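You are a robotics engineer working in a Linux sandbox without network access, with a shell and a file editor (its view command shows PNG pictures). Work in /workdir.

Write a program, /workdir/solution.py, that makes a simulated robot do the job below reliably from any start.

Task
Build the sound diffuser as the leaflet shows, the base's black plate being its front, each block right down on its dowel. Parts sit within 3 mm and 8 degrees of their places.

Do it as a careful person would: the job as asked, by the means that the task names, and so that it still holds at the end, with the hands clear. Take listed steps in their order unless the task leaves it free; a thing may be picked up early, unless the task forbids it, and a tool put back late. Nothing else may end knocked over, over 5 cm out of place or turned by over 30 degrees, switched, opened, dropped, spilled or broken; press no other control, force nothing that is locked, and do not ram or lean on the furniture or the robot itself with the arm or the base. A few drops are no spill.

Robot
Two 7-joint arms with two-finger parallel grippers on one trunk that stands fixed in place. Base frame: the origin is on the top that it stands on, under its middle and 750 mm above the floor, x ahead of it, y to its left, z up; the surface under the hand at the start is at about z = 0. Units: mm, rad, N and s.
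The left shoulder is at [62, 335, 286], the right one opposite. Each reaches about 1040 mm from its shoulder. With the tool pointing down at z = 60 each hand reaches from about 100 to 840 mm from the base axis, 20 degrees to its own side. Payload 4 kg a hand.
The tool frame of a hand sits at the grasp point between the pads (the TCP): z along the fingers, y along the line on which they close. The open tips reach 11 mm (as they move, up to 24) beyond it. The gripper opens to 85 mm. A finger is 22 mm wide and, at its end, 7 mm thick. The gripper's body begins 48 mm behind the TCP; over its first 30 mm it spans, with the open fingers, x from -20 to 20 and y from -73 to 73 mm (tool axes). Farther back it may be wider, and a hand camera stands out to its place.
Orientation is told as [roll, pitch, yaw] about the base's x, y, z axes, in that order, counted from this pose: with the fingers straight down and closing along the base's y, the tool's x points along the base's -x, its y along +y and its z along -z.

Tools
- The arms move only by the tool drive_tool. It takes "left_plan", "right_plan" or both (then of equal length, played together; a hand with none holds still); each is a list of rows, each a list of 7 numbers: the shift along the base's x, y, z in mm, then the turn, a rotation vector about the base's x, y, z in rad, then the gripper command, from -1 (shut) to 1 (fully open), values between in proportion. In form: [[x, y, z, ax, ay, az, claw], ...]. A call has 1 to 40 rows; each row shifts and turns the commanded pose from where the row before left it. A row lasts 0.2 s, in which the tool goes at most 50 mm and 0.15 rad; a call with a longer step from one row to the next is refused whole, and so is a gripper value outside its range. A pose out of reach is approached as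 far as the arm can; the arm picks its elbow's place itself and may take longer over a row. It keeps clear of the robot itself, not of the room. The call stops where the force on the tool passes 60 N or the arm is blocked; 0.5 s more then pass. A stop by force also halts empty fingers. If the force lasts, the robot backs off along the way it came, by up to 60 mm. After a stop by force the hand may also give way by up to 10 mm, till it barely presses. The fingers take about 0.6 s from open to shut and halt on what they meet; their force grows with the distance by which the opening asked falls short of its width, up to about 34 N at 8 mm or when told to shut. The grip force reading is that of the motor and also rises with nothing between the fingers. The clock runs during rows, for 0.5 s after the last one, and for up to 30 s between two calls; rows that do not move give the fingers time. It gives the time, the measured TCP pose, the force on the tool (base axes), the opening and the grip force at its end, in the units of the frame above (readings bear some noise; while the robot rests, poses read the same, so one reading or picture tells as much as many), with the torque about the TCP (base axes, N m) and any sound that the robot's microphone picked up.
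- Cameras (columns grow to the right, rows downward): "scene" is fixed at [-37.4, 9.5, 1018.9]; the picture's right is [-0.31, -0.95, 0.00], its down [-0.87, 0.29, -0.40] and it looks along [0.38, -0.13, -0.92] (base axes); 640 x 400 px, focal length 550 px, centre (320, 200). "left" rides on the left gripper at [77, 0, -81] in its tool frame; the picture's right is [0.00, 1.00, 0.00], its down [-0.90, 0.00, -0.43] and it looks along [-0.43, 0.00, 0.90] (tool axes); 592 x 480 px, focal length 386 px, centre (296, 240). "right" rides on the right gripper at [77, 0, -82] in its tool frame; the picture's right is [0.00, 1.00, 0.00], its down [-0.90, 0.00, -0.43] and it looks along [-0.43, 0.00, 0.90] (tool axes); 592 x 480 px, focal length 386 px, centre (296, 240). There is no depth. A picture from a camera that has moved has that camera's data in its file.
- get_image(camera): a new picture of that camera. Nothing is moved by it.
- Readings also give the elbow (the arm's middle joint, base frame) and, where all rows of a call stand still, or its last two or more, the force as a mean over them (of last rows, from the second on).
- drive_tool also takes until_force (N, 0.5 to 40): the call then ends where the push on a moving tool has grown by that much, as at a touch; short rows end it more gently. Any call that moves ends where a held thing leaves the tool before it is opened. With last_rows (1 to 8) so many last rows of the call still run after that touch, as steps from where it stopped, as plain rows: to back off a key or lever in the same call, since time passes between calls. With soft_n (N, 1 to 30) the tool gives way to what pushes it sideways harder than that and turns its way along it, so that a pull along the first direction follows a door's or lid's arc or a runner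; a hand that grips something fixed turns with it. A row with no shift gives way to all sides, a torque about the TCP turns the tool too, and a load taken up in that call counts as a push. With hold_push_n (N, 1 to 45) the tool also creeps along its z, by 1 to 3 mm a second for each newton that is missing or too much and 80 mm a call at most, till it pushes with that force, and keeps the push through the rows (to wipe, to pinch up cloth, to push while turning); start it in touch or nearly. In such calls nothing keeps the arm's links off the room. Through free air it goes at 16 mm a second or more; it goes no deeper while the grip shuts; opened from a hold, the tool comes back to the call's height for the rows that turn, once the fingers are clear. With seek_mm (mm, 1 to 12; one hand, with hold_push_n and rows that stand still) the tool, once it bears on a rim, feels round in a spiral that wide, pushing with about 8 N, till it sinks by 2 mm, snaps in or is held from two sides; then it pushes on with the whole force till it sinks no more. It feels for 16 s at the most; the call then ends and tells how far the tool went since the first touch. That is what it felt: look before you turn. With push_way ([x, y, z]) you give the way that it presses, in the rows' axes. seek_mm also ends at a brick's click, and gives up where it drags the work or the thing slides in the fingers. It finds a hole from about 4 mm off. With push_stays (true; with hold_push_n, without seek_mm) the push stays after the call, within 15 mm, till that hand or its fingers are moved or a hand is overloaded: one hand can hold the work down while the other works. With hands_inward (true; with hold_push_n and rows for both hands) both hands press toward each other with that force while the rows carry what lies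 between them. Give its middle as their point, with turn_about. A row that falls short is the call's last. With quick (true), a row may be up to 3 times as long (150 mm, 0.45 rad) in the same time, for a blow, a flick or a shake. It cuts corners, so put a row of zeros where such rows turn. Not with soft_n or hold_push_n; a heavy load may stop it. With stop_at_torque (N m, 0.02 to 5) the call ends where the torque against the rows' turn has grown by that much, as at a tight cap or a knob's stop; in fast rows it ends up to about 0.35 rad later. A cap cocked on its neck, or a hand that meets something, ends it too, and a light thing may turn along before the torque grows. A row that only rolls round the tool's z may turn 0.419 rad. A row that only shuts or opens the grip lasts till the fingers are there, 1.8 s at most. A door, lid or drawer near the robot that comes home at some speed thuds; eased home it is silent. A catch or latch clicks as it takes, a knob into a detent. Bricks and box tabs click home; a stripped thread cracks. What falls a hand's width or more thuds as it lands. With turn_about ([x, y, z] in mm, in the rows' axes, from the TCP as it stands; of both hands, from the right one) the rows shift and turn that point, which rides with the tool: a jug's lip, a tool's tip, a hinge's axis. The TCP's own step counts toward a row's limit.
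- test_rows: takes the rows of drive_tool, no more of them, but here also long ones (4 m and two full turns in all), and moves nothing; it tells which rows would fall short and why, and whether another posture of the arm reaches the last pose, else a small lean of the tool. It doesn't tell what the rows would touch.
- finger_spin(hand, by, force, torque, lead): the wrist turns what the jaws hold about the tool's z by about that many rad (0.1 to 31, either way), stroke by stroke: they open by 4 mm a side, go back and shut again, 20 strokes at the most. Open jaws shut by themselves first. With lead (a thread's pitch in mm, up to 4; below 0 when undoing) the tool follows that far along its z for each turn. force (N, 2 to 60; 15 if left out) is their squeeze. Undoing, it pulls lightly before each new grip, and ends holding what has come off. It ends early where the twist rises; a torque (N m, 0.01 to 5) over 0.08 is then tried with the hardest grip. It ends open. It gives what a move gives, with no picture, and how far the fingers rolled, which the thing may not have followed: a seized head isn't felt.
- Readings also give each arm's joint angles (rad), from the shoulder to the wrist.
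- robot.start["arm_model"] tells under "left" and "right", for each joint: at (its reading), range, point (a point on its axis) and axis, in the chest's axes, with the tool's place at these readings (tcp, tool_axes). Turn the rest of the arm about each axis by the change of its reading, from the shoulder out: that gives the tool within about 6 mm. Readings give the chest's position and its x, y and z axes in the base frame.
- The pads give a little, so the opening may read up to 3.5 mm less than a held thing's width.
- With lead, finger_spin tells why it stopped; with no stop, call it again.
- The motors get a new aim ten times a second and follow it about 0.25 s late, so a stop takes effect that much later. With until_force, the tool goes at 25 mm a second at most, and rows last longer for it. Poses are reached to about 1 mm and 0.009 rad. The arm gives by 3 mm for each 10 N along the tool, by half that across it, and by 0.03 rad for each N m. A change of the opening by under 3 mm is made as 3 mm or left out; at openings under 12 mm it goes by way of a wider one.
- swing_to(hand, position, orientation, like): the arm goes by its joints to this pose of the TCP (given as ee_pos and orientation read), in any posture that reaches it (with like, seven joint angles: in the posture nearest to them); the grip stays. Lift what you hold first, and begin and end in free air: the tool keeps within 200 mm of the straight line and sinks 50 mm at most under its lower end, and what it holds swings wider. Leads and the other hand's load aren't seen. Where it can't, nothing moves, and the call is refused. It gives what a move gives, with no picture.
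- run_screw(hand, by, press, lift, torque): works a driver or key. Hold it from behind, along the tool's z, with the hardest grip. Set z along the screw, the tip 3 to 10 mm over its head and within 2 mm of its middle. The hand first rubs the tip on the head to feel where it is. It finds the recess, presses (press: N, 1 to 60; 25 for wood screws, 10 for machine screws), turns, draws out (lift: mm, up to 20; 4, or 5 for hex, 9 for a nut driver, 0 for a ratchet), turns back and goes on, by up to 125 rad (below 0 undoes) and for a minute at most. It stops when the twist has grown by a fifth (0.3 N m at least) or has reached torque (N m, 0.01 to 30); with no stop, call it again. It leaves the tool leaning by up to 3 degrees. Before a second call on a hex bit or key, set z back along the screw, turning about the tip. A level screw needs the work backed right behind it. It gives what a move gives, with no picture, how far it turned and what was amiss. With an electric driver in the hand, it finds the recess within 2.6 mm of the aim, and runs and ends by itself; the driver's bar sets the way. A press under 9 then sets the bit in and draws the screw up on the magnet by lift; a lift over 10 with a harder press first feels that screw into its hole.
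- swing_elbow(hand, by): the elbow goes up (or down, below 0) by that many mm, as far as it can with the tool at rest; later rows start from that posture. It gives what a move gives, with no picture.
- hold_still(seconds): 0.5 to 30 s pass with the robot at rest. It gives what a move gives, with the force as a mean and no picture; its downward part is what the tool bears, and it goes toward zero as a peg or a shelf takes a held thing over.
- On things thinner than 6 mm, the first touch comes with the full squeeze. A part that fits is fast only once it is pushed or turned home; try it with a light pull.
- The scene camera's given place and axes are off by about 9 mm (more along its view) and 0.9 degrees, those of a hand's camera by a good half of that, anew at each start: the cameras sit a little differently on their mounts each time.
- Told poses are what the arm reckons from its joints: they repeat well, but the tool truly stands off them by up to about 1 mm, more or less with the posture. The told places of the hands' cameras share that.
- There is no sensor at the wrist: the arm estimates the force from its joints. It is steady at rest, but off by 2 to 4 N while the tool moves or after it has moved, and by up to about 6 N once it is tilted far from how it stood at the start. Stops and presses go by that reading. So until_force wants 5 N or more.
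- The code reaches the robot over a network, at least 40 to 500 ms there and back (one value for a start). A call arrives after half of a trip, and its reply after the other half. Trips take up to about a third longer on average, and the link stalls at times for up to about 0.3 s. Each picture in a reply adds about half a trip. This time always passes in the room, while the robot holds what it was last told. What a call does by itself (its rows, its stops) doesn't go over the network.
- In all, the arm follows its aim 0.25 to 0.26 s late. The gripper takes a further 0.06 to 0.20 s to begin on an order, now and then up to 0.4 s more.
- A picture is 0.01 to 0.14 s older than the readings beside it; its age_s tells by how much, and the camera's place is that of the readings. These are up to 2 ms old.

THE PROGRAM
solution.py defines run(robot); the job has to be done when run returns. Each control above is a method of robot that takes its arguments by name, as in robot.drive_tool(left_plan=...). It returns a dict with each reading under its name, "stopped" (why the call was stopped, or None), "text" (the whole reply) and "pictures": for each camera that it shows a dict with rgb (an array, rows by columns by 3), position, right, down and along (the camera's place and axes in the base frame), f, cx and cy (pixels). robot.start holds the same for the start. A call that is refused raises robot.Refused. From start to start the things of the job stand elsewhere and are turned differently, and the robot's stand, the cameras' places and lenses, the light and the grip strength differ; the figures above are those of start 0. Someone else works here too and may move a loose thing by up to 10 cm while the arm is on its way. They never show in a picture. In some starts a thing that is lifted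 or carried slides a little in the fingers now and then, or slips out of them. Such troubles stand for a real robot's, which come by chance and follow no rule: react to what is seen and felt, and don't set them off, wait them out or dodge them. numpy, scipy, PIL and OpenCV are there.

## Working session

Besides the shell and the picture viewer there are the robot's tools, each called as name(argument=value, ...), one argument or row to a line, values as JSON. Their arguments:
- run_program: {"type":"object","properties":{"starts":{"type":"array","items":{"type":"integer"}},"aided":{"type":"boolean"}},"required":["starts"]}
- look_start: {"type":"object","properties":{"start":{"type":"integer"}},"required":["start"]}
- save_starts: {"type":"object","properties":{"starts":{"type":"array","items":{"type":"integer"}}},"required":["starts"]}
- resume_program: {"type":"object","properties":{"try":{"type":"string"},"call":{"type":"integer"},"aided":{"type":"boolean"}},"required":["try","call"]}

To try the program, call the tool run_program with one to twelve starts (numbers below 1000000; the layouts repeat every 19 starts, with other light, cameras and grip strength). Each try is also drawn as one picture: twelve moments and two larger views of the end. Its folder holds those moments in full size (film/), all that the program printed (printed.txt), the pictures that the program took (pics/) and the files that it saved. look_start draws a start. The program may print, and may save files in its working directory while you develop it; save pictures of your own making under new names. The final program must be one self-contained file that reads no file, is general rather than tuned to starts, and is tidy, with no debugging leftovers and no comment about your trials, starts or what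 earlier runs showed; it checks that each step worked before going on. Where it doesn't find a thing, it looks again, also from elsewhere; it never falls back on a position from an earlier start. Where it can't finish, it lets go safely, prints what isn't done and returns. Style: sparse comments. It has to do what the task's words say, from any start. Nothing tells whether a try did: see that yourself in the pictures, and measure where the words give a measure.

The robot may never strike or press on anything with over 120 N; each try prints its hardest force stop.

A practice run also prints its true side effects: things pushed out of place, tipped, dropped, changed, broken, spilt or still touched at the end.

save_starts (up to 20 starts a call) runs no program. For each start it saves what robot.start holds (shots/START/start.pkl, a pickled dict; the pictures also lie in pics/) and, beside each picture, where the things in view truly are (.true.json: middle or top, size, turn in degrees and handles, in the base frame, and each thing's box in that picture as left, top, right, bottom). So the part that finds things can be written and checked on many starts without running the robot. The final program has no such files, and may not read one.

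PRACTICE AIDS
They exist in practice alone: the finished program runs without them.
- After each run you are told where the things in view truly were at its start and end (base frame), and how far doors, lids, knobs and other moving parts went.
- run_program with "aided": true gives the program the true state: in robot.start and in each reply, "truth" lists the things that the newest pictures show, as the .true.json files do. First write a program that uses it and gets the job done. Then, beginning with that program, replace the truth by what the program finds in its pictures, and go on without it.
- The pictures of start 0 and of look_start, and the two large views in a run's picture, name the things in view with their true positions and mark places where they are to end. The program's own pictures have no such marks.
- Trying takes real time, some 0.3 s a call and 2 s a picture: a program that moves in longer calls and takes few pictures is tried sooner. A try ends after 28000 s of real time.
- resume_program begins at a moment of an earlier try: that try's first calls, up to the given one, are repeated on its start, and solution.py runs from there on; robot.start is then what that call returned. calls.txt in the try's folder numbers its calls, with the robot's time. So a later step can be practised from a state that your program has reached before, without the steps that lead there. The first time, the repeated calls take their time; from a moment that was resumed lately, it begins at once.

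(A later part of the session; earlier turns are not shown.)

```bash
cd /workdir; python3 -c "
import json,pickle
for s in range(19):
    th={}
    for c in ('scene','left','right'):
        for t in json.load(open(f'shots/{s}/pics/000_{c}.true.json'))['things']:
            th[(t['name'],tuple(t['centre']))]=t
    d=pickle.load(open(f'shots/{s}/start.pkl','rb'))
    print(s,d['left_ee_pos'],d['right_ee_pos'],d['left_orientation'],d['right_orientation'],[ (c,d['pictures'][c]['f'],d['pictures'][c]['rgb'].shape) for c in d['pictures']], d['chest position'])
    for k in sorted(th):
        t=th[k]
        if 'lead' in k[0]: continue
        print('    ',k[0],t['centre'],t.get('size'),t.get('yaw'), {a:b for a,b in t.items() if a not in ('name','centre','size','yaw','box','tilt','foot_top_z')})
" | head -330
```

```text
0 [460.2, -16.3, 358.5] [418.8, -525.2, 271.4] [0.004, 0.002, 0.002] [0.0, -0.002, 0.002] [('scene', 549.5, (400, 640, 3)), ('right', 385.5, (480, 592, 3)), ('left', 385.5, (480, 592, 3))] [0.0, 0.1, 285.9]
     blue block [375.0, -292.0, 56.0] [38.0, 38.0, 104.0] -97.0 {}
     blue block [381.0, 173.0, 56.0] [38.0, 38.0, 104.0] -90.0 {}
     blue block [381.0, 245.0, 56.0] [38.0, 38.0, 104.0] -90.0 {}
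     diffuser base [290.0, -121.0, 21.0] [188.0, 150.0, 42.0] -83.0 {}
     red block [304.0, -287.0, 44.0] [38.0, 38.0, 80.0] -95.0 {}
     red block [310.0, 173.0, 44.0] [38.0, 38.0, 80.0] -87.0 {}
     red block [310.0, 245.0, 44.0] [38.0, 38.0, 80.0] -87.0 {}
     white block [233.0, -282.0, 20.0] [38.0, 38.0, 32.0] -96.0 {}
     white block [239.0, 173.0, 20.0] [38.0, 38.0, 32.0] -89.0 {}
     white block [370.0, -364.0, 20.0] [38.0, 38.0, 32.0] -93.0 {}
     yellow block [228.0, -354.0, 32.0] [38.0, 38.0, 56.0] -92.0 {}
     yellow block [239.0, 245.0, 32.0] [38.0, 38.0, 56.0] -88.0 {}
     yellow block [299.0, -359.0, 32.0] [38.0, 38.0, 56.0] -96.0 {}
1 [459.6, -20.3, 358.3] [419.0, -466.9, 272.6] [0.0, 0.0, 0.0] [0.0, 0.0, 0.0] [('scene', 511.0, (400, 640, 3)), ('right', 385.5, (480, 592, 3)), ('left', 385.5, (480, 592, 3))] [0.1, -0.2, 285.9]
     blue block [381.0, 173.0, 56.0] [38.0, 38.0, 104.0] -90.0 {}
     blue block [381.0, 245.0, 56.0] [38.0, 38.0, 104.0] -90.0 {}
     blue block [383.0, -282.0, 56.0] [38.0, 38.0, 104.0] -93.0 {}
     diffuser base [287.0, -110.0, 21.0] [188.0, 150.0, 42.0] -99.0 {}
     leaflet [595.0, -55.0, 133.0] [420.0, 193.0, 265.0] -89.0 {}
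     red block [310.0, 173.0, 44.0] [38.0, 38.0, 80.0] -87.0 {}
     red block [310.0, 245.0, 44.0] [38.0, 38.0, 80.0] -87.0 {}
     red block [312.0, -282.0, 44.0] [38.0, 38.0, 80.0] -91.0 {}
     white block [239.0, 173.0, 20.0] [38.0, 38.0, 32.0] -89.0 {}
     white block [241.0, -281.0, 20.0] [38.0, 38.0, 32.0] -92.0 {}
     white block [383.0, -354.0, 20.0] [38.0, 38.0, 32.0] -89.0 {}
     yellow block [239.0, 245.0, 32.0] [38.0, 38.0, 56.0] -88.0 {}
     yellow block [241.0, -353.0, 32.0] [38.0, 38.0, 56.0] -88.0 {}
     yellow block [312.0, -354.0, 32.0] [38.0, 38.0, 56.0] -92.0 {}
2 [540.6, -57.2, 317.6] [414.0, -565.5, 357.9] [0.0, 0.0, 0.0] [0.0, 0.0, 0.002] [('scene', 549.5, (400, 640, 3)), ('right', 385.5, (480, 592, 3)), ('left', 385.5, (480, 592, 3))] [-0.0, 0.1, 285.7]
     blue block [376.0, -282.0, 56.0] [38.0, 38.0, 104.0] -88.0 {}
     blue block [381.0, 173.0, 56.0] [38.0, 38.0, 104.0] -90.0 {}
     blue block [381.0, 245.0, 56.0] [38.0, 38.0, 104.0] -90.0 {}
     diffuser base [280.0, -115.0, 21.0] [188.0, 150.0, 42.0] -90.0 {}
     leaflet [569.0, -88.0, 133.0] [420.0, 193.0, 265.0] -95.0 {}
     red block [305.0, -289.0, 44.0] [38.0, 38.0, 80.0] -86.0 {}
     red block [310.0, 173.0, 44.0] [38.0, 38.0, 80.0] -87.0 {}
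     red block [310.0, 245.0, 44.0] [38.0, 38.0, 80.0] -87.0 {}
     white block [234.0, -295.0, 20.0] [38.0, 38.0, 32.0] -87.0 {}
     white block [239.0, 173.0, 20.0] [38.0, 38.0, 32.0] -89.0 {}
     white block [382.0, -354.0, 20.0] [38.0, 38.0, 32.0] -84.0 {}
     yellow block [239.0, 245.0, 32.0] [38.0, 38.0, 56.0] -88.0 {}
     yellow block [241.0, -367.0, 32.0] [38.0, 38.0, 56.0] -83.0 {}
     yellow block [312.0, -360.0, 32.0] [38.0, 38.0, 56.0] -87.0 {}
3 [542.1, 37.6, 329.9] [465.8, -419.5, 334.6] [0.0, 0.0, 0.0] [0.0, -0.002, 0.002] [('scene', 317.5, (400, 640, 3)), ('right', 385.5, (480, 592, 3)), ('left', 385.5, (480, 592, 3))] [0.0, -0.0, 285.9]
     blue block [329.0, -227.0, 56.0] [38.0, 38.0, 104.0] -85.0 {}
     blue block [331.0, 223.0, 56.0] [38.0, 38.0, 104.0] -90.0 {}
     blue block [331.0, 295.0, 56.0] [38.0, 38.0, 104.0] -90.0 {}
     diffuser base [199.0, -65.0, 21.0] [188.0, 150.0, 42.0] -85.0 {}
     leaflet [537.0, -34.0, 133.0] [420.0, 193.0, 265.0] -87.0 {}
     red block [259.0, -237.0, 44.0] [38.0, 38.0, 80.0] -83.0 {}
     red block [260.0, 223.0, 44.0] [38.0, 38.0, 80.0] -87.0 {}
     red block [260.0, 295.0, 44.0] [38.0, 38.0, 80.0] -87.0 {}
     white block [189.0, -247.0, 20.0] [38.0, 38.0, 32.0] -84.0 {}
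     white block [189.0, 223.0, 20.0] [38.0, 38.0, 32.0] -89.0 {}
     white block [339.0, -298.0, 20.0] [38.0, 38.0, 32.0] -81.0 {}
     yellow block [189.0, 295.0, 32.0] [38.0, 38.0, 56.0] -88.0 {}
     yellow block [199.0, -319.0, 32.0] [38.0, 38.0, 56.0] -80.0 {}
     yellow block [269.0, -309.0, 32.0] [38.0, 38.0, 56.0] -84.0 {}
4 [539.7, -58.8, 284.0] [424.1, -526.9, 260.5] [0.0, 0.0, -0.002] [-0.002, -0.002, 0.0] [('scene', 484.9, (400, 640, 3)), ('right', 385.5, (480, 592, 3)), ('left', 385.5, (480, 592, 3))] [0.0, -0.1, 285.7]
     blue block [343.0, -277.0, 56.0] [38.0, 38.0, 104.0] -86.0 {}
     blue block [381.0, 173.0, 56.0] [38.0, 38.0, 104.0] -90.0 {}
     blue block [381.0, 245.0, 56.0] [38.0, 38.0, 104.0] -90.0 {}
     diffuser base [267.0, -118.0, 21.0] [188.0, 150.0, 42.0] -92.0 {}
     leaflet [583.0, -84.0, 133.0] [420.0, 193.0, 265.0] -99.0 {}
     red block [272.0, -286.0, 44.0] [38.0, 38.0, 80.0] -84.0 {}
     red block [310.0, 173.0, 44.0] [38.0, 38.0, 80.0] -87.0 {}
     red block [310.0, 245.0, 44.0] [38.0, 38.0, 80.0] -87.0 {}
     white block [202.0, -295.0, 20.0] [38.0, 38.0, 32.0] -85.0 {}
     white block [239.0, 173.0, 20.0] [38.0, 38.0, 32.0] -89.0 {}
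     white block [352.0, -349.0, 20.0] [38.0, 38.0, 32.0] -82.0 {}
     yellow block [211.0, -366.0, 32.0] [38.0, 38.0, 56.0] -81.0 {}
     yellow block [239.0, 245.0, 32.0] [38.0, 38.0, 56.0] -88.0 {}
     yellow block [281.0, -358.0, 32.0] [38.0, 38.0, 56.0] -85.0 {}
5 [539.9, -58.2, 289.6] [342.9, -500.1, 280.7] [0.0, 0.002, 0.0] [0.0, 0.0, 0.0] [('scene', 519.6, (400, 640, 3)), ('right', 385.5, (480, 592, 3)), ('left', 385.5, (480, 592, 3))] [-0.1, -0.1, 285.6]
     blue block [315.0, -279.0, 56.0] [38.0, 38.0, 104.0] -87.0 {}
     blue block [331.0, 173.0, 56.0] [38.0, 38.0, 104.0] -90.0 {}
     blue block [331.0, 245.0, 56.0] [38.0, 38.0, 104.0] -90.0 {}
     diffuser base [204.0, -119.0, 21.0] [188.0, 150.0, 42.0] -89.0 {}
     leaflet [527.0, -109.0, 133.0] [420.0, 193.0, 265.0] -98.0 {}
     red block [244.0, -287.0, 44.0] [38.0, 38.0, 80.0] -85.0 {}
     red block [260.0, 173.0, 44.0] [38.0, 38.0, 80.0] -87.0 {}
     red block [260.0, 245.0, 44.0] [38.0, 38.0, 80.0] -87.0 {}
     white block [174.0, -295.0, 20.0] [38.0, 38.0, 32.0] -86.0 {}
     white block [189.0, 173.0, 20.0] [38.0, 38.0, 32.0] -89.0 {}
     white block [323.0, -351.0, 20.0] [38.0, 38.0, 32.0] -83.0 {}
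     yellow block [182.0, -366.0, 32.0] [38.0, 38.0, 56.0] -82.0 {}
     yellow block [189.0, 245.0, 32.0] [38.0, 38.0, 56.0] -88.0 {}
     yellow block [252.0, -359.0, 32.0] [38.0, 38.0, 56.0] -86.0 {}
6 [539.8, -61.3, 317.1] [527.6, -532.1, 272.5] [0.0, 0.0, 0.0] [-0.002, 0.0, 0.0] [('scene', 527.9, (400, 640, 3)), ('right', 385.5, (480, 592, 3)), ('left', 385.5, (480, 592, 3))] [-0.1, 0.1, 285.7]
     blue block [381.0, 173.0, 56.0] [38.0, 38.0, 104.0] -90.0 {}
     blue block [381.0, 245.0, 56.0] [38.0, 38.0, 104.0] -90.0 {}
     blue block [388.0, -286.0, 56.0] [38.0, 38.0, 104.0] -91.0 {}
     diffuser base [282.0, -113.0, 21.0] [188.0, 150.0, 42.0] -98.0 {}
     leaflet [597.0, -92.0, 133.0] [420.0, 193.0, 265.0] -95.0 {}
     red block [310.0, 173.0, 44.0] [38.0, 38.0, 80.0] -87.0 {}
     red block [310.0, 245.0, 44.0] [38.0, 38.0, 80.0] -87.0 {}
     red block [317.0, -289.0, 44.0] [38.0, 38.0, 80.0] -89.0 {}
     white block [239.0, 173.0, 20.0] [38.0, 38.0, 32.0] -89.0 {}
     white block [246.0, -291.0, 20.0] [38.0, 38.0, 32.0] -90.0 {}
     white block [391.0, -358.0, 20.0] [38.0, 38.0, 32.0] -87.0 {}
     yellow block [239.0, 245.0, 32.0] [38.0, 38.0, 56.0] -88.0 {}
     yellow block [249.0, -363.0, 32.0] [38.0, 38.0, 56.0] -86.0 {}
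     yellow block [320.0, -361.0, 32.0] [38.0, 38.0, 56.0] -90.0 {}
7 [538.7, -71.1, 313.1] [479.9, -550.7, 311.9] [0.0, 0.0, 0.0] [0.0, -0.002, 0.0] [('scene', 468.0, (400, 640, 3)), ('right', 385.5, (480, 592, 3)), ('left', 385.5, (480, 592, 3))] [-0.0, 0.0, 285.8]
     blue block [352.0, -297.0, 56.0] [38.0, 38.0, 104.0] -100.0 {}
     blue block [381.0, 173.0, 56.0] [38.0, 38.0, 104.0] -90.0 {}
     diffuser base [256.0, -110.0, 21.0] [188.0, 150.0, 42.0] -97.0 {}
     leaflet [585.0, -115.0, 133.0] [420.0, 193.0, 265.0] -85.0 {}
     red block [281.0, -287.0, 44.0] [38.0, 38.0, 80.0] -98.0 {}
     red block [310.0, 173.0, 44.0] [38.0, 38.0, 80.0] -87.0 {}
     red block [310.0, 245.0, 44.0] [38.0, 38.0, 80.0] -87.0 {}
     white block [211.0, -278.0, 20.0] [38.0, 38.0, 32.0] -99.0 {}
     white block [239.0, 173.0, 20.0] [38.0, 38.0, 32.0] -89.0 {}
     white block [342.0, -368.0, 20.0] [38.0, 38.0, 32.0] -96.0 {}
     yellow block [202.0, -350.0, 32.0] [38.0, 38.0, 56.0] -95.0 {}
     yellow block [239.0, 245.0, 32.0] [38.0, 38.0, 56.0] -88.0 {}
     yellow block [272.0, -359.0, 32.0] [38.0, 38.0, 56.0] -99.0 {}
8 [539.0, -68.7, 292.5] [475.3, -499.1, 266.8] [0.0, 0.0, 0.0] [0.0, 0.0, 0.0] [('scene', 520.0, (400, 640, 3)), ('right', 385.5, (480, 592, 3)), ('left', 385.5, (480, 592, 3))] [0.1, 0.1, 285.7]
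     blue block [350.0, 169.0, 56.0] [38.0, 38.0, 104.0] -90.0 {}
     blue block [351.0, 241.0, 56.0] [38.0, 38.0, 104.0] -90.0 {}
     blue block [381.0, -285.0, 56.0] [38.0, 38.0, 104.0] -93.0 {}
     diffuser base [266.0, -114.0, 21.0] [188.0, 150.0, 42.0] -102.0 {}
     leaflet [593.0, -64.0, 133.0] [420.0, 193.0, 265.0] -85.0 {}
     red block [279.0, 170.0, 44.0] [38.0, 38.0, 80.0] -87.0 {}
     red block [280.0, 242.0, 44.0] [38.0, 38.0, 80.0] -87.0 {}
     red block [310.0, -285.0, 44.0] [38.0, 38.0, 80.0] -91.0 {}
     white block [208.0, 170.0, 20.0] [38.0, 38.0, 32.0] -89.0 {}
     white block [239.0, -285.0, 20.0] [38.0, 38.0, 32.0] -92.0 {}
     white block [381.0, -357.0, 20.0] [38.0, 38.0, 32.0] -89.0 {}
     yellow block [209.0, 242.0, 32.0] [38.0, 38.0, 56.0] -88.0 {}
     yellow block [239.0, -357.0, 32.0] [38.0, 38.0, 56.0] -88.0 {}
     yellow block [310.0, -357.0, 32.0] [38.0, 38.0, 56.0] -92.0 {}
9 [542.2, -35.2, 299.4] [425.9, -546.3, 300.6] [0.0, 0.0, 0.0] [0.0, 0.0, -0.002] [('scene', 549.5, (400, 640, 3)), ('right', 385.5, (480, 592, 3)), ('left', 385.5, (480, 592, 3))] [-0.2, -0.0, 285.9]
     blue block [365.0, -285.0, 56.0] [38.0, 38.0, 104.0] -93.0 {}
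     blue block [372.0, 168.0, 56.0] [38.0, 38.0, 104.0] -92.0 {}
     blue block [374.0, 240.0, 56.0] [38.0, 38.0, 104.0] -92.0 {}
     diffuser base [269.0, -112.0, 21.0] [188.0, 150.0, 42.0] -92.0 {}
     leaflet [591.0, -80.0, 133.0] [420.0, 193.0, 265.0] -88.0 {}
     red block [294.0, -286.0, 44.0] [38.0, 38.0, 80.0] -91.0 {}
     red block [301.0, 170.0, 44.0] [38.0, 38.0, 80.0] -89.0 {}
     red block [303.0, 242.0, 44.0] [38.0, 38.0, 80.0] -89.0 {}
     white block [223.0, -286.0, 20.0] [38.0, 38.0, 32.0] -92.0 {}
     white block [230.0, 172.0, 20.0] [38.0, 38.0, 32.0] -91.0 {}
     white block [366.0, -357.0, 20.0] [38.0, 38.0, 32.0] -89.0 {}
     yellow block [224.0, -358.0, 32.0] [38.0, 38.0, 56.0] -88.0 {}
     yellow block [232.0, 244.0, 32.0] [38.0, 38.0, 56.0] -90.0 {}
     yellow block [295.0, -358.0, 32.0] [38.0, 38.0, 56.0] -92.0 {}
10 [373.2, -48.9, 265.9] [327.8, -505.6, 273.4] [0.0, 0.0, 0.002] [0.0, 0.0, 0.0] [('scene', 448.6, (400, 640, 3)), ('right', 385.5, (480, 592, 3)), ('left', 385.5, (480, 592, 3))] [0.1, 0.0, 285.8]
     blue block [315.0, 242.0, 56.0] [38.0, 38.0, 104.0] -90.0 {}
     blue block [316.0, 170.0, 56.0] [38.0, 38.0, 104.0] -90.0 {}
     blue block [331.0, -285.0, 56.0] [38.0, 38.0, 104.0] -93.0 {}
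     diffuser base [258.0, -108.0, 21.0] [188.0, 150.0, 42.0] -112.0 {}
     leaflet [525.0, -64.0, 133.0] [420.0, 193.0, 265.0] -80.0 {}
     red block [244.0, 242.0, 44.0] [38.0, 38.0, 80.0] -87.0 {}
     red block [245.0, 170.0, 44.0] [38.0, 38.0, 80.0] -87.0 {}
     red block [260.0, -285.0, 44.0] [38.0, 38.0, 80.0] -91.0 {}
     white block [174.0, 170.0, 20.0] [38.0, 38.0, 32.0] -89.0 {}
     white block [189.0, -285.0, 20.0] [38.0, 38.0, 32.0] -92.0 {}
     white block [331.0, -357.0, 20.0] [38.0, 38.0, 32.0] -89.0 {}
     yellow block [173.0, 242.0, 32.0] [38.0, 38.0, 56.0] -88.0 {}
     yellow block [189.0, -357.0, 32.0] [38.0, 38.0, 56.0] -88.0 {}
     yellow block [260.0, -357.0, 32.0] [38.0, 38.0, 56.0] -92.0 {}
11 [541.3, -53.3, 313.9] [424.7, -461.3, 256.6] [0.0, 0.0, 0.002] [0.002, -0.002, 0.0] [('scene', 549.5, (400, 640, 3)), ('right', 385.5, (480, 592, 3)), ('left', 385.5, (480, 592, 3))] [0.3, 0.0, 285.8]
     blue block [381.0, 173.0, 56.0] [38.0, 38.0, 104.0] -90.0 {}
     blue block [381.0, 245.0, 56.0] [38.0, 38.0, 104.0] -90.0 {}
     blue block [383.0, -281.0, 56.0] [38.0, 38.0, 104.0] -91.0 {}
     diffuser base [252.0, -108.0, 21.0] [188.0, 150.0, 42.0] -103.0 {}
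     leaflet [582.0, -44.0, 133.0] [420.0, 193.0, 265.0] -95.0 {}
     red block [310.0, 173.0, 44.0] [38.0, 38.0, 80.0] -87.0 {}
     red block [310.0, 245.0, 44.0] [38.0, 38.0, 80.0] -87.0 {}
     red block [312.0, -283.0, 44.0] [38.0, 38.0, 80.0] -89.0 {}
     white block [239.0, 173.0, 20.0] [38.0, 38.0, 32.0] -89.0 {}
     white block [241.0, -285.0, 20.0] [38.0, 38.0, 32.0] -90.0 {}
     white block [385.0, -352.0, 20.0] [38.0, 38.0, 32.0] -87.0 {}
     yellow block [239.0, 245.0, 32.0] [38.0, 38.0, 56.0] -88.0 {}
     yellow block [243.0, -357.0, 32.0] [38.0, 38.0, 56.0] -86.0 {}
     yellow block [314.0, -355.0, 32.0] [38.0, 38.0, 56.0] -90.0 {}
12 [453.4, -77.8, 358.2] [461.2, -517.2, 331.8] [0.0, 0.0, 0.0] [0.0, 0.0, 0.0] [('scene', 498.5, (400, 640, 3)), ('right', 385.5, (480, 592, 3)), ('left', 385.5, (480, 592, 3))] [0.2, -0.0, 285.7]
     blue block [368.0, -285.0, 56.0] [38.0, 38.0, 104.0] -94.0 {}
     blue block [381.0, 173.0, 56.0] [38.0, 38.0, 104.0] -90.0 {}
     blue block [381.0, 245.0, 56.0] [38.0, 38.0, 104.0] -90.0 {}
     diffuser base [282.0, -127.0, 21.0] [188.0, 150.0, 42.0] -88.0 {}
     leaflet [577.0, -89.0, 133.0] [420.0, 193.0, 265.0] -84.0 {}
     red block [297.0, -283.0, 44.0] [38.0, 38.0, 80.0] -92.0 {}
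     red block [310.0, 173.0, 44.0] [38.0, 38.0, 80.0] -87.0 {}
     red block [310.0, 245.0, 44.0] [38.0, 38.0, 80.0] -87.0 {}
     white block [226.0, -282.0, 20.0] [38.0, 38.0, 32.0] -93.0 {}
     white block [239.0, 173.0, 20.0] [38.0, 38.0, 32.0] -89.0 {}
     white block [366.0, -357.0, 20.0] [38.0, 38.0, 32.0] -90.0 {}
     yellow block [224.0, -354.0, 32.0] [38.0, 38.0, 56.0] -89.0 {}
     yellow block [239.0, 245.0, 32.0] [38.0, 38.0, 56.0] -88.0 {}
     yellow block [295.0, -355.0, 32.0] [38.0, 38.0, 56.0] -93.0 {}
13 [538.9, -69.5, 315.0] [408.7, -442.2, 344.4] [0.0, 0.0, 0.0] [0.0, -0.002, 0.0] [('scene', 549.5, (400, 640, 3)), ('right', 385.5, (480, 592, 3)), ('left', 385.5, (480, 592, 3))] [-0.1, -0.1, 285.8]
     blue block [372.0, -282.0, 56.0] [38.0, 38.0, 104.0] -93.0 {}
     blue block [381.0, 173.0, 56.0] [38.0, 38.0, 104.0] -90.0 {}
     blue block [381.0, 245.0, 56.0] [38.0, 38.0, 104.0] -90.0 {}
     diffuser base [303.0, -106.0, 21.0] [188.0, 150.0, 42.0] -101.0 {}
     leaflet [603.0, -37.0, 133.0] [420.0, 193.0, 265.0] -88.0 {}
     red block [301.0, -282.0, 44.0] [38.0, 38.0, 80.0] -91.0 {}
     red block [310.0, 173.0, 44.0] [38.0, 38.0, 80.0] -87.0 {}
     red block [310.0, 245.0, 44.0] [38.0, 38.0, 80.0] -87.0 {}
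     white block [230.0, -282.0, 20.0] [38.0, 38.0, 32.0] -92.0 {}
     white block [371.0, -354.0, 20.0] [38.0, 38.0, 32.0] -89.0 {}
     white plug [242.0, -461.0, 7.0] [14.0, 14.0, 74.0] -90.0 {}
     yellow block [229.0, -354.0, 32.0] [38.0, 38.0, 56.0] -88.0 {}
     yellow block [239.0, 245.0, 32.0] [38.0, 38.0, 56.0] -88.0 {}
     yellow block [300.0, -354.0, 32.0] [38.0, 38.0, 56.0] -92.0 {}
14 [542.6, -41.3, 291.7] [358.5, -457.0, 254.6] [0.002, -0.004, -0.002] [0.0, 0.0, 0.0] [('scene', 393.3, (400, 640, 3)), ('right', 385.5, (480, 592, 3)), ('left', 385.5, (480, 592, 3))] [-0.1, -0.0, 285.7]
     blue block [307.0, -233.0, 56.0] [38.0, 38.0, 104.0] -92.0 {}
     blue block [331.0, 223.0, 56.0] [38.0, 38.0, 104.0] -90.0 {}
     blue block [331.0, 295.0, 56.0] [38.0, 38.0, 104.0] -90.0 {}
     diffuser base [199.0, -59.0, 21.0] [188.0, 150.0, 42.0] -109.0 {}
     leaflet [509.0, -49.0, 133.0] [420.0, 193.0, 265.0] -91.0 {}
     red block [236.0, -234.0, 44.0] [38.0, 38.0, 80.0] -90.0 {}
     red block [260.0, 223.0, 44.0] [38.0, 38.0, 80.0] -87.0 {}
     red block [260.0, 295.0, 44.0] [38.0, 38.0, 80.0] -87.0 {}
     white block [165.0, -236.0, 20.0] [38.0, 38.0, 32.0] -91.0 {}
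     white block [189.0, 223.0, 20.0] [38.0, 38.0, 32.0] -89.0 {}
     white block [308.0, -305.0, 20.0] [38.0, 38.0, 32.0] -88.0 {}
     yellow block [166.0, -308.0, 32.0] [38.0, 38.0, 56.0] -87.0 {}
     yellow block [189.0, 295.0, 32.0] [38.0, 38.0, 56.0] -88.0 {}
     yellow block [237.0, -306.0, 32.0] [38.0, 38.0, 56.0] -91.0 {}
15 [452.1, -83.9, 285.7] [362.4, -511.6, 330.0] [0.0, -0.002, 0.002] [0.0, 0.0, 0.0] [('scene', 549.5, (400, 640, 3)), ('right', 385.5, (480, 592, 3)), ('left', 385.5, (480, 592, 3))] [-0.2, -0.1, 285.9]
     blue block [367.0, -285.0, 56.0] [38.0, 38.0, 104.0] -93.0 {}
     blue block [381.0, 173.0, 56.0] [38.0, 38.0, 104.0] -90.0 {}
     blue block [381.0, 245.0, 56.0] [38.0, 38.0, 104.0] -90.0 {}
     diffuser base [275.0, -118.0, 21.0] [188.0, 150.0, 42.0] -96.0 {}
     leaflet [575.0, -86.0, 133.0] [420.0, 193.0, 265.0] -92.0 {}
     red block [296.0, -285.0, 44.0] [38.0, 38.0, 80.0] -91.0 {}
     red block [310.0, 173.0, 44.0] [38.0, 38.0, 80.0] -87.0 {}
     red block [310.0, 245.0, 44.0] [38.0, 38.0, 80.0] -87.0 {}
     white block [225.0, -286.0, 20.0] [38.0, 38.0, 32.0] -92.0 {}
     white block [367.0, -357.0, 20.0] [38.0, 38.0, 32.0] -89.0 {}
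     yellow block [225.0, -358.0, 32.0] [38.0, 38.0, 56.0] -88.0 {}
     yellow block [239.0, 245.0, 32.0] [38.0, 38.0, 56.0] -88.0 {}
     yellow block [296.0, -357.0, 32.0] [38.0, 38.0, 56.0] -92.0 {}
16 [375.9, -9.5, 353.2] [396.5, -485.7, 287.5] [0.0, 0.0, 0.0] [0.002, 0.0, 0.0] [('scene', 480.7, (400, 640, 3)), ('right', 385.5, (480, 592, 3)), ('left', 385.5, (480, 592, 3))] [0.0, 0.1, 285.7]
     blue block [371.0, -289.0, 56.0] [38.0, 38.0, 104.0] -95.0 {}
     blue block [381.0, 173.0, 56.0] [38.0, 38.0, 104.0] -90.0 {}
     blue block [381.0, 245.0, 56.0] [38.0, 38.0, 104.0] -90.0 {}
     diffuser base [264.0, -108.0, 21.0] [188.0, 150.0, 42.0] -93.0 {}
     red block [300.0, -287.0, 44.0] [38.0, 38.0, 80.0] -93.0 {}
     red block [310.0, 173.0, 44.0] [38.0, 38.0, 80.0] -87.0 {}
     red block [310.0, 245.0, 44.0] [38.0, 38.0, 80.0] -87.0 {}
     white block [229.0, -284.0, 20.0] [38.0, 38.0, 32.0] -94.0 {}
     white block [239.0, 173.0, 20.0] [38.0, 38.0, 32.0] -89.0 {}
     white block [368.0, -361.0, 20.0] [38.0, 38.0, 32.0] -91.0 {}
     yellow block [226.0, -356.0, 32.0] [38.0, 38.0, 56.0] -90.0 {}
     yellow block [239.0, 245.0, 32.0] [38.0, 38.0, 56.0] -88.0 {}
     yellow block [297.0, -359.0, 32.0] [38.0, 38.0, 56.0] -94.0 {}
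17 [542.6, -27.0, 300.6] [441.5, -445.8, 354.0] [0.0, 0.0, 0.0] [-0.002, -0.003, 0.002] [('scene', 549.5, (400, 640, 3)), ('right', 385.5, (480, 592, 3)), ('left', 385.5, (480, 592, 3))] [0.1, -0.1, 285.7]
     blue block [331.0, -235.0, 56.0] [38.0, 38.0, 104.0] -93.0 {}
     blue block [331.0, 223.0, 56.0] [38.0, 38.0, 104.0] -90.0 {}
     blue block [331.0, 295.0, 56.0] [38.0, 38.0, 104.0] -90.0 {}
     diffuser base [204.0, -72.0, 21.0] [188.0, 150.0, 42.0] -80.0 {}
     leaflet [522.0, -32.0, 133.0] [420.0, 193.0, 265.0] -92.0 {}
     red block [260.0, -235.0, 44.0] [38.0, 38.0, 80.0] -91.0 {}
     red block [260.0, 223.0, 44.0] [38.0, 38.0, 80.0] -87.0 {}
     red block [260.0, 295.0, 44.0] [38.0, 38.0, 80.0] -87.0 {}
     white block [189.0, -235.0, 20.0] [38.0, 38.0, 32.0] -92.0 {}
     white block [189.0, 223.0, 20.0] [38.0, 38.0, 32.0] -89.0 {}
     white block [331.0, -307.0, 20.0] [38.0, 38.0, 32.0] -89.0 {}
     yellow block [189.0, -307.0, 32.0] [38.0, 38.0, 56.0] -88.0 {}
     yellow block [189.0, 295.0, 32.0] [38.0, 38.0, 56.0] -88.0 {}
     yellow block [260.0, -307.0, 32.0] [38.0, 38.0, 56.0] -92.0 {}
18 [536.5, -86.5, 266.0] [457.6, -487.4, 314.9] [0.0, 0.0, 0.0] [-0.002, 0.0, 0.0] [('scene', 471.8, (400, 640, 3)), ('right', 385.5, (480, 592, 3)), ('left', 385.5, (480, 592, 3))] [0.0, 0.2, 285.8]
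     blue block [363.0, -287.0, 56.0] [38.0, 38.0, 104.0] -97.0 {}
     blue block [381.0, 173.0, 56.0] [38.0, 38.0, 104.0] -90.0 {}
     blue block [381.0, 245.0, 56.0] [38.0, 38.0, 104.0] -90.0 {}
     diffuser base [287.0, -109.0, 21.0] [188.0, 150.0, 42.0] -95.0 {}
     leaflet [563.0, -58.0, 133.0] [420.0, 193.0, 265.0] -88.0 {}
     red block [292.0, -282.0, 44.0] [38.0, 38.0, 80.0] -95.0 {}
     red block [310.0, 173.0, 44.0] [38.0, 38.0, 80.0] -87.0 {}
     red block [310.0, 245.0, 44.0] [38.0, 38.0, 80.0] -87.0 {}
     white block [221.0, -276.0, 20.0] [38.0, 38.0, 32.0] -96.0 {}
     white block [239.0, 173.0, 20.0] [38.0, 38.0, 32.0] -89.0 {}
     white block [357.0, -359.0, 20.0] [38.0, 38.0, 32.0] -93.0 {}
     yellow block [215.0, -348.0, 32.0] [38.0, 38.0, 56.0] -92.0 {}
     yellow block [239.0, 245.0, 32.0] [38.0, 38.0, 56.0] -88.0 {}
     yellow block [286.0, -354.0, 32.0] [38.0, 38.0, 56.0] -96.0 {}
```

View /workdir/runs/002_start1/pics/000_scene.png

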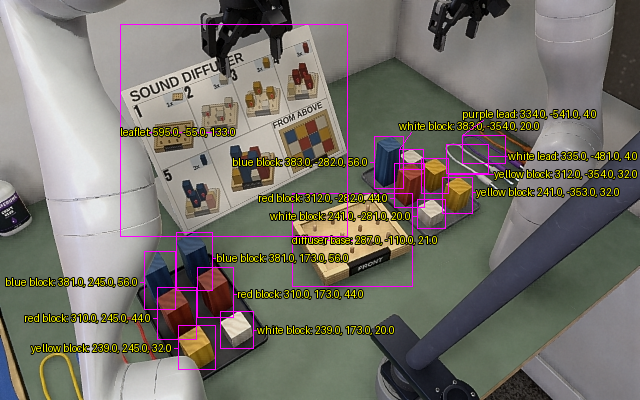

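```bash
cd /workdir; python3 -c "
import pickle,numpy as np
from PIL import Image, ImageDraw
for name,rng in (('a',range(0,9)),('b',range(9,18))):
    im=Image.new('RGB',(592*3,480*3))
    for i,s in enumerate(rng):
        d=pickle.load(open(f'shots/{s}/start.pkl','rb'))
        p=Image.fromarray(d['pictures']['left']['rgb']).rotate(180)
        ImageDraw.Draw(p).text((5,5),str(s),fill=(255,0,0))
        im.paste(p,((i%3)*592,(i//3)*480))
    im.save(f'dev/l_{name}.png')
"
```

```text
(no output)
```

View /workdir/dev/l_a.png

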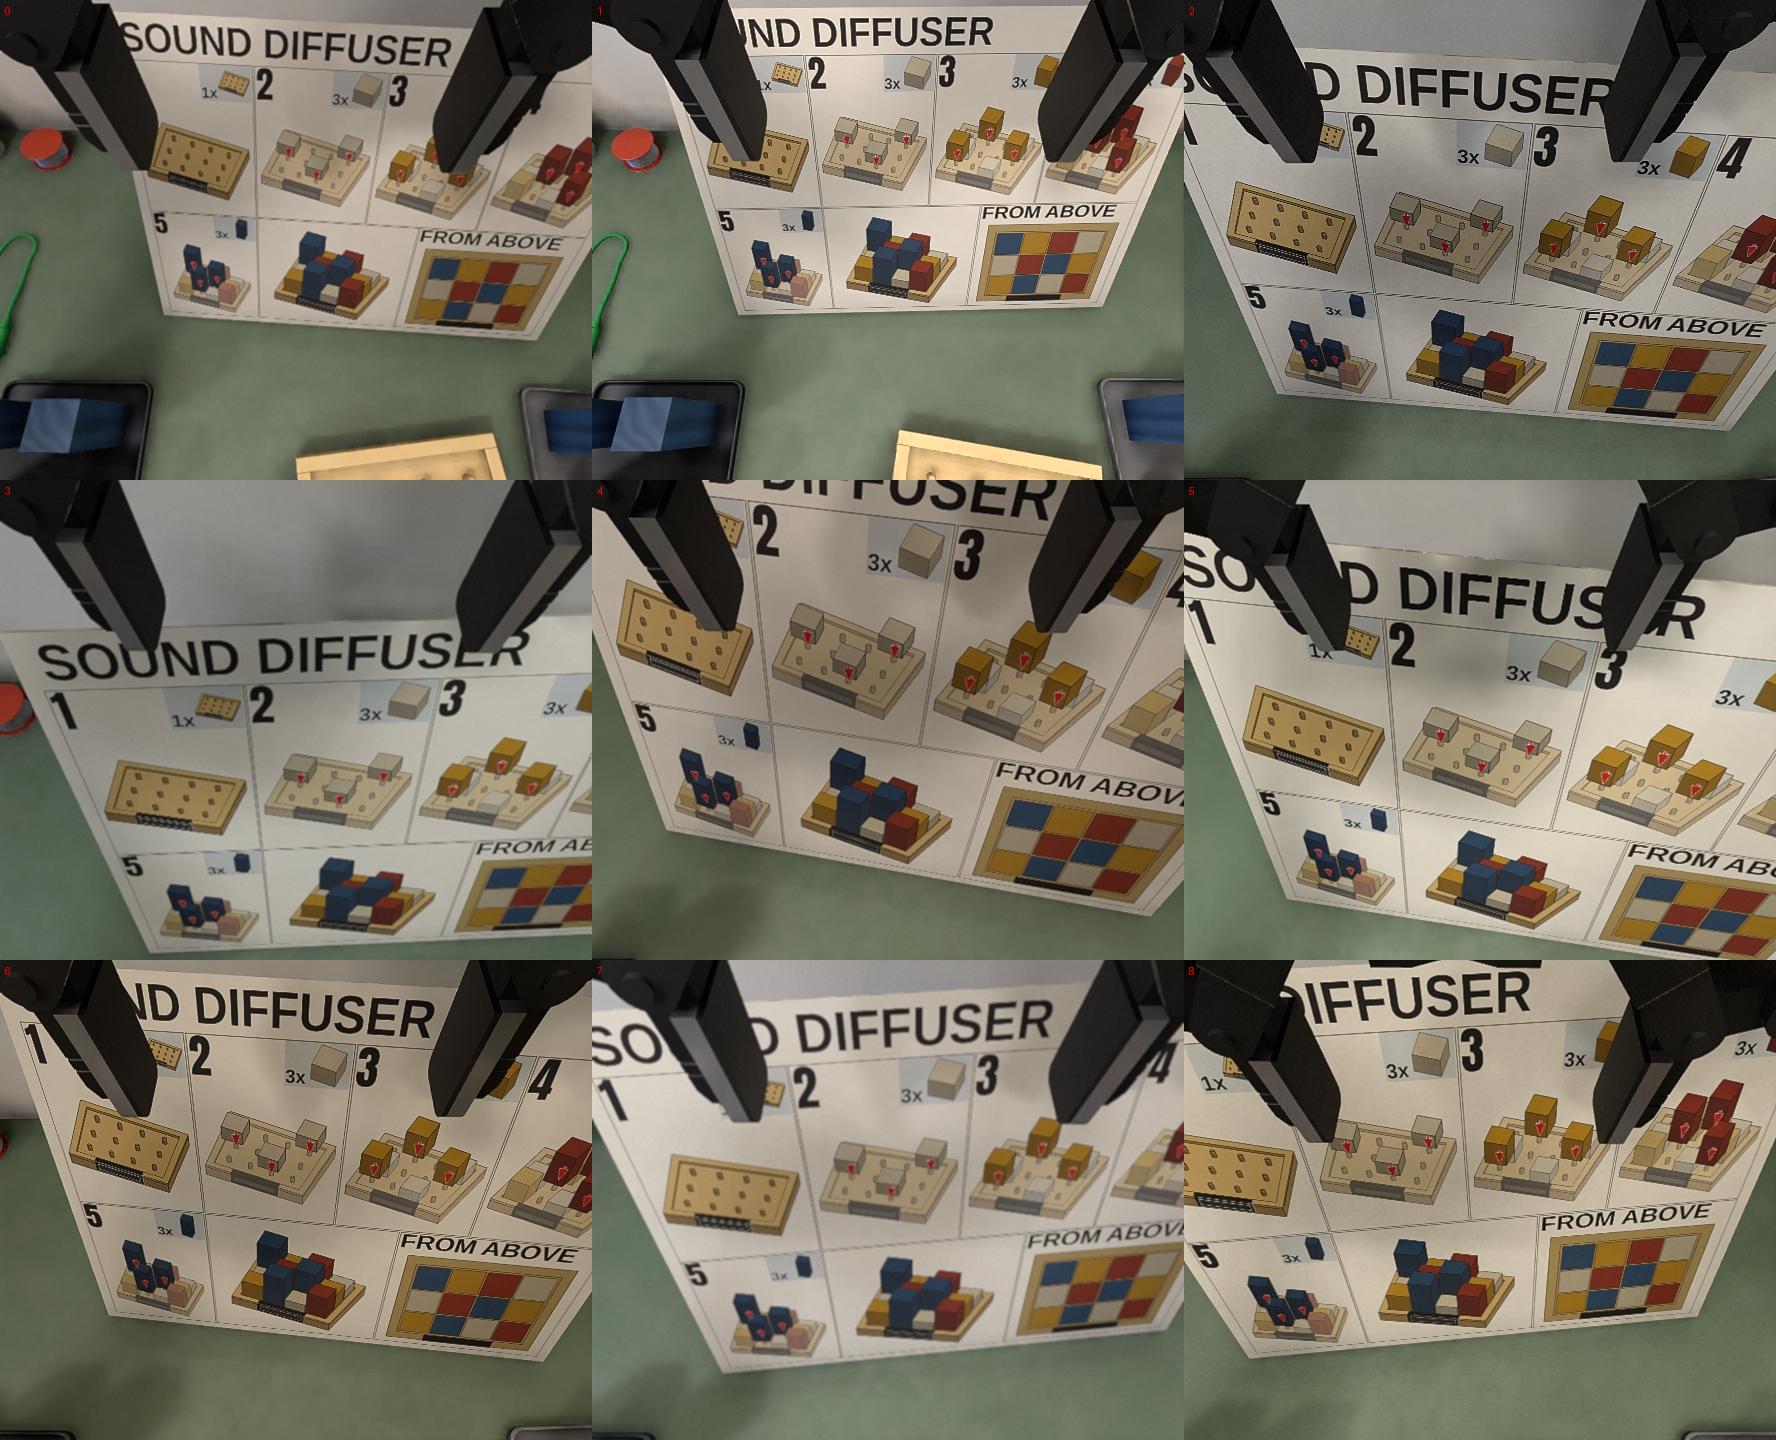

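```bash
cd /workdir; cat > dev/lib0.py <<'EOF'
import pickle, time
import numpy as np
from scipy.spatial.transform import Rotation as Rot
R0=np.diag([-1.,1.,-1.])
class Bot:
    def __init__(s,robot):
        s.r=robot; s.last=robot.start; s.grip={'left':1,'right':1}; s.n=0; s.log=[]
    def pose(s,h):
        return np.array(s.last[h+'_ee_pos']), Rot.from_euler('xyz',s.last[h+'_orientation'])
    def rows(s,h,p,rpy,step=45,grip=None):
        p0,r0=s.pose(h)
        d=np.array(p)-p0; w=(Rot.from_euler('xyz',rpy)*r0.inv()).as_rotvec()
        n=int(max(1,np.ceil(np.linalg.norm(d)/step),np.ceil(np.linalg.norm(w)/0.14)))
        if grip is not None: s.grip[h]=grip
        return [[*map(float,d/n),*map(float,w/n),s.grip[h]]]*n
    def go(s,h,p,rpy=(0,0,0),step=45,grip=None,**k):
        s.last=s.r.drive_tool(**{h+'_plan':s.rows(h,p,rpy,step,grip)},**k)
        l=s.last
        print(h,'go',np.round(p,1),np.round(rpy,2),'->',l[h+'_ee_pos'],l[h+'_orientation'],l['stopped'],'t',l['t'],'F',l[h+'_ft_force'],'w',l[h+'_gripper_width'],'q',l[h+'_joint angles'],'el',l[h+'_elbow'],list(l.get('pictures',{})))
        return l
    def pic(s,c):
        r=s.r.get_image(camera=c)
        s.log.append((c,r)); 
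        return r
    def save(s,name):
        pickle.dump(s.log,open(name,'wb'))
EOF
cat dev/lib0.py > solution.py; cat >> solution.py <<'EOF'
def run(robot):
    b=Bot(robot)
    T=robot.start['truth']
    print(T)
    r=b.go('left',(330,-110,330)); print(r['text'])
    r=b.pic('left'); print(r['text']); print(r.keys())
    b.go('left',(300,-120,200)); b.pic('left')
    b.go('left',(310,-120,110)); b.pic('left')
    b.go('left',(290,-120,110),(0,0,1.57)); b.pic('left')
    b.go('left',(290,-120,110),(0,0,0)); b.pic('left')
    b.go('left',(290,-120,110),(0,0,-1.57)); b.pic('left')
    b.go('left',(290,-120,250),(0,0,0)); b.pic('left')
    b.go('left',(330,200,250),(0,0,0)); b.pic('left')
    b.go('right',(330,-320,250),(0,0,0)); b.pic('right')
    b.pic('scene')
    b.save('log.pkl')
EOF
```

```text
(no output)
```

run_program(
  starts=[0],
  aided=true,
)

```text
start 0: the program ran to its end; ended at 31 s after 19 calls; force stops 0; side effects: none; picture: runs/003_start0/film.png
truly, at the start (base frame, mm): diffuser base middle [290.0, -121.0, 21.0], turned -83.0 degrees; yellow block middle [239.0, 245.0, 32.0], turned -88.0 degrees; blue block middle [381.0, 245.0, 56.0], turned -90.0 degrees; white block middle [233.0, -282.0, 20.0], turned -96.0 degrees; red block middle [310.0, 245.0, 44.0], turned -87.0 degrees; white block middle [239.0, 173.0, 20.0], turned -89.0 degrees; red block middle [304.0, -287.0, 44.0], turned -95.0 degrees; blue block middle [375.0, -292.0, 56.0], turned -97.0 degrees; yellow block middle [228.0, -354.0, 32.0], turned -92.0 degrees; blue block middle [381.0, 173.0, 56.0], turned -90.0 degrees; yellow block middle [299.0, -359.0, 32.0], turned -96.0 degrees; red block middle [310.0, 173.0, 44.0], turned -87.0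 degrees; white block middle [370.0, -364.0, 20.0], turned -93.0 degrees; purple lead middle [334.0, -541.0, 4.0]; white lead middle [335.0, -481.0, 4.0]; orange lead middle [334.0, -601.0, 4.0]
truly, at the end (base frame, mm): diffuser base middle [290.0, -121.0, 21.0], turned -83.0 degrees; yellow block middle [239.0, 245.0, 32.0], turned -88.0 degrees; blue block middle [381.0, 245.0, 56.0], turned -90.0 degrees; white block middle [233.0, -282.0, 20.0], turned -96.0 degrees; red block middle [310.0, 245.0, 44.0], turned -87.0 degrees; white block middle [239.0, 173.0, 20.0], turned -89.0 degrees; red block middle [304.0, -287.0, 44.0], turned -95.0 degrees; blue block middle [375.0, -292.0, 56.0], turned -97.0 degrees; yellow block middle [228.0, -354.0, 32.0], turned -92.0 degrees; blue block middle [381.0, 173.0, 56.0], turned -90.0 degrees; yellow block middle [299.0, -359.0, 32.0], turned -96.0 degrees; red block middle [310.0, 173.0, 44.0], turned -87.0 degrees; white block middle [370.0, -364.0, 20.0], turned -93.0 degrees; black block tray middle [310.0, 209.0, 6.0], turned -90.0 degrees; grey block tray middle [302.0, -323.0, 6.0], turned -94.0 degrees; red lead middle [334.0, 329.0, 4.0]
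096, 0.414, 1.585, 1.831] el [255.1, 193.9, 633.1] []
t: 1.6
left_ee_pos: [329.8, -109.9, 329.4]
left_orientation: [0.003, -0.002, 0.002]
left_ft_force: [0.7, 1.1, -1.0]
left_ft_torque: [-0.21, 0.12, -0.04]
left_gripper_width: 85.2
left_gripper_force: 0.0
left_joint angles: [0.641, 0.609, -0.773, 1.096, 0.414, 1.585, 1.831]
left_elbow: [255.1, 193.9, 633.1]
right_ee_pos: [418.7, -525.2, 271.4]
right_orientation: [0.0, -0.002, 0.002]
right_ft_force: [-0.1, -0.2, 0.3]
right_ft_torque: [0.02, 0.05, 0.01]
right_gripper_width: 85.2
right_gripper_force: 0.0
right_joint angles: [-0.023, 0.298, 0.634, 1.674, -0.187, 1.23, -2.442]
right_elbow: [187.1, -340.0, 687.0]
left joints allow a turn about the tool's z of: [1.571, -5.411]
chest position: [0.0, 0.1, 285.9]
chest axes: [[1.0, 0.0, 0.0], [0.0, 1.0, 0.0], [0.0, 0.0, 1.0]]
taken
dict_keys(['stopped', 'text', 'taken', 'truth', 'pictures'])
left go [ 300 -120  200] [0 0 0] -> [300.0, -120.8, 201.0] [0.0, 0.0, -0.002] None t 3.8 F [-0.2, 0.4, 0.2] w 85.2 q [0.663, 0.682, -0.738, 1.417, 0.468, 1.223, 1.693] el [271.0, 173.9, 615.0] []
left go [ 310 -120  110] [0 0 0] -> [309.8, -119.0, 110.3] [0.0, 0.002, -0.002] None t 6.0 F [-0.2, 0.1, -1.0] w 85.2 q [0.672, 0.796, -0.677, 1.529, 0.553, 1.014, 1.644] el [297.1, 150.0, 582.7] []
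left go [ 290 -120  110] [0.   0.   1.57] -> [289.6, -120.3, 110.6] [-0.005, 0.0, 1.572] None t 10.0 F [0.4, 0.1, 0.1] w 85.2 q [0.932, 0.688, -0.272, 1.574, 0.223, 0.908, 0.286] el [223.1, 120.0, 612.1] []
left go [ 290 -120  110] [0 0 0] -> [289.7, -120.2, 110.1] [-0.002, -0.002, -0.004] None t 14.1 F [0.1, 0.0, -0.6] w 85.2 q [0.696, 0.784, -0.689, 1.564, 0.564, 0.998, 1.592] el [290.1, 147.1, 587.2] []
left go [ 290 -120  110] [ 0.    0.   -1.57] -> [289.7, -120.4, 109.7] [0.0, 0.0, -1.573] None t 18.1 F [-1.7, 0.7, -0.8] w 85.2 q [0.541, 0.939, -1.049, 1.557, 0.866, 1.166, 2.941] el [352.9, 163.9, 539.0] []
left go [ 290 -120  250] [0 0 0] -> [289.0, -120.7, 250.4] [0.0, 0.0, 0.009] None t 22.1 F [-0.4, -0.7, -0.3] w 85.2 q [0.667, 0.63, -0.78, 1.344, 0.44, 1.342, 1.688] el [256.8, 184.9, 628.1] []
left go [330 200 250] [0 0 0] -> [330.2, 201.1, 249.4] [0.0, 0.001, -0.005] None t 25.4 F [0.4, 0.1, -0.4] w 85.2 q [-0.37, 0.113, -0.878, 1.984, 0.098, 1.089, 2.595] el [97.1, 353.0, 704.1] []
right go [ 330 -320  250] [0 0 0] -> [328.9, -320.2, 249.9] [-0.007, -0.005, 0.0] None t 29.6 F [-2.7, 0.1, -1.7] w 85.2 q [1.421, 0.557, 2.0, 2.11, -0.518, 1.314, -2.356] el [108.0, -107.1, 639.9] []
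```

```bash
cd /workdir; ls -R runs/003_start0; cat runs/003_start0/calls.txt | head -30; head -c 1500 runs/003_start0/printed.txt
```

```text
runs/003_start0:
calls.txt
film
film.png
log.pkl
pics
printed.txt
solution.py

runs/003_start0/film:
00_0s.png
01_6s.png
02_6s.png
03_14s.png
04_14s.png
05_22s.png
06_22s.png
07_30s.png
08_30s.png
09_31s.png
10_31s.png
11_31s.png

runs/003_start0/pics:
000_left.json
000_left.png
000_right.json
000_right.png
000_scene.json
000_scene.png
002_left.json
002_left.png
004_left.json
004_left.png
007_left.json
007_left.png
009_left.json
009_left.png
012_left.json
012_left.png
014_left.json
014_left.png
017_left.json
017_left.png
019_left.json
019_left.png
022_right.json
022_right.png
023_scene.json
023_scene.png
1 1.6 s drive_tool
2 2.0 s get_image
3 3.8 s drive_tool
4 4.2 s get_image
5 6.0 s drive_tool
6 6.4 s get_image
7 10.0 s drive_tool
8 10.5 s get_image
9 14.1 s drive_tool
10 14.5 s get_image
11 18.1 s drive_tool
12 18.5 s get_image
13 22.1 s drive_tool
14 22.5 s get_image
15 25.4 s drive_tool
16 25.8 s get_image
17 29.6 s drive_tool
18 30.1 s get_image
19 30.7 s get_image
[{'name': 'diffuser base', 'centre': [290.0, -121.0, 21.0], 'size': [188.0, 150.0, 42.0], 'yaw': -83.0, 'tilt': 0, 'foot_top_z': [0.0, 42.0]}, {'name': 'yellow block', 'centre': [239.0, 245.0, 32.0], 'size': [38.0, 38.0, 56.0], 'yaw': -88.0, 'tilt': 0, 'foot_top_z': [4.0, 60.0]}, {'name': 'blue block', 'centre': [381.0, 245.0, 56.0], 'size': [38.0, 38.0, 104.0], 'yaw': -90.0, 'tilt': 0, 'foot_top_z': [4.0, 108.0]}, {'name': 'white block', 'centre': [233.0, -282.0, 20.0], 'size': [38.0, 38.0, 32.0], 'yaw': -96.0, 'tilt': 0, 'foot_top_z': [4.0, 36.0]}, {'name': 'red block', 'centre': [310.0, 245.0, 44.0], 'size': [38.0, 38.0, 80.0], 'yaw': -87.0, 'tilt': 0, 'foot_top_z':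 [4.0, 84.0]}, {'name': 'white block', 'centre': [239.0, 173.0, 20.0], 'size': [38.0, 38.0, 32.0], 'yaw': -89.0, 'tilt': 0, 'foot_top_z': [4.0, 36.0]}, {'name': 'red block', 'centre': [304.0, -287.0, 44.0], 'size': [38.0, 38.0, 80.0], 'yaw': -95.0, 'tilt': 0, 'foot_top_z': [4.0, 84.0]}, {'name': 'blue block', 'centre': [375.0, -292.0, 56.0], 'size': [38.0, 38.0, 104.0], 'yaw': -97.0, 'tilt': 0, 'foot_top_z': [4.0, 108.0]}, {'name': 'yellow block', 'centre': [228.0, -354.0, 32.0], 'size': [38.0, 38.0, 56.0], 'yaw': -92.0, 'tilt': 0, 'foot_top_z': [4.0, 60.0]}, {'name': 'blue block', 'centre': [381.0, 173.0, 56.0], 'size': [38.0, 38.0, 104.0], 'yaw': -90.0, 'tilt': 0, 'foot_top_z': [4.0, 108.0]}, {'name': 'yellow block', 'centre': [299.0, -359.0, 32.0], 'size': [38.0, 38.0, 56.0], 'yaw': -96.0, 'tilt': 0, 'foot_to
```

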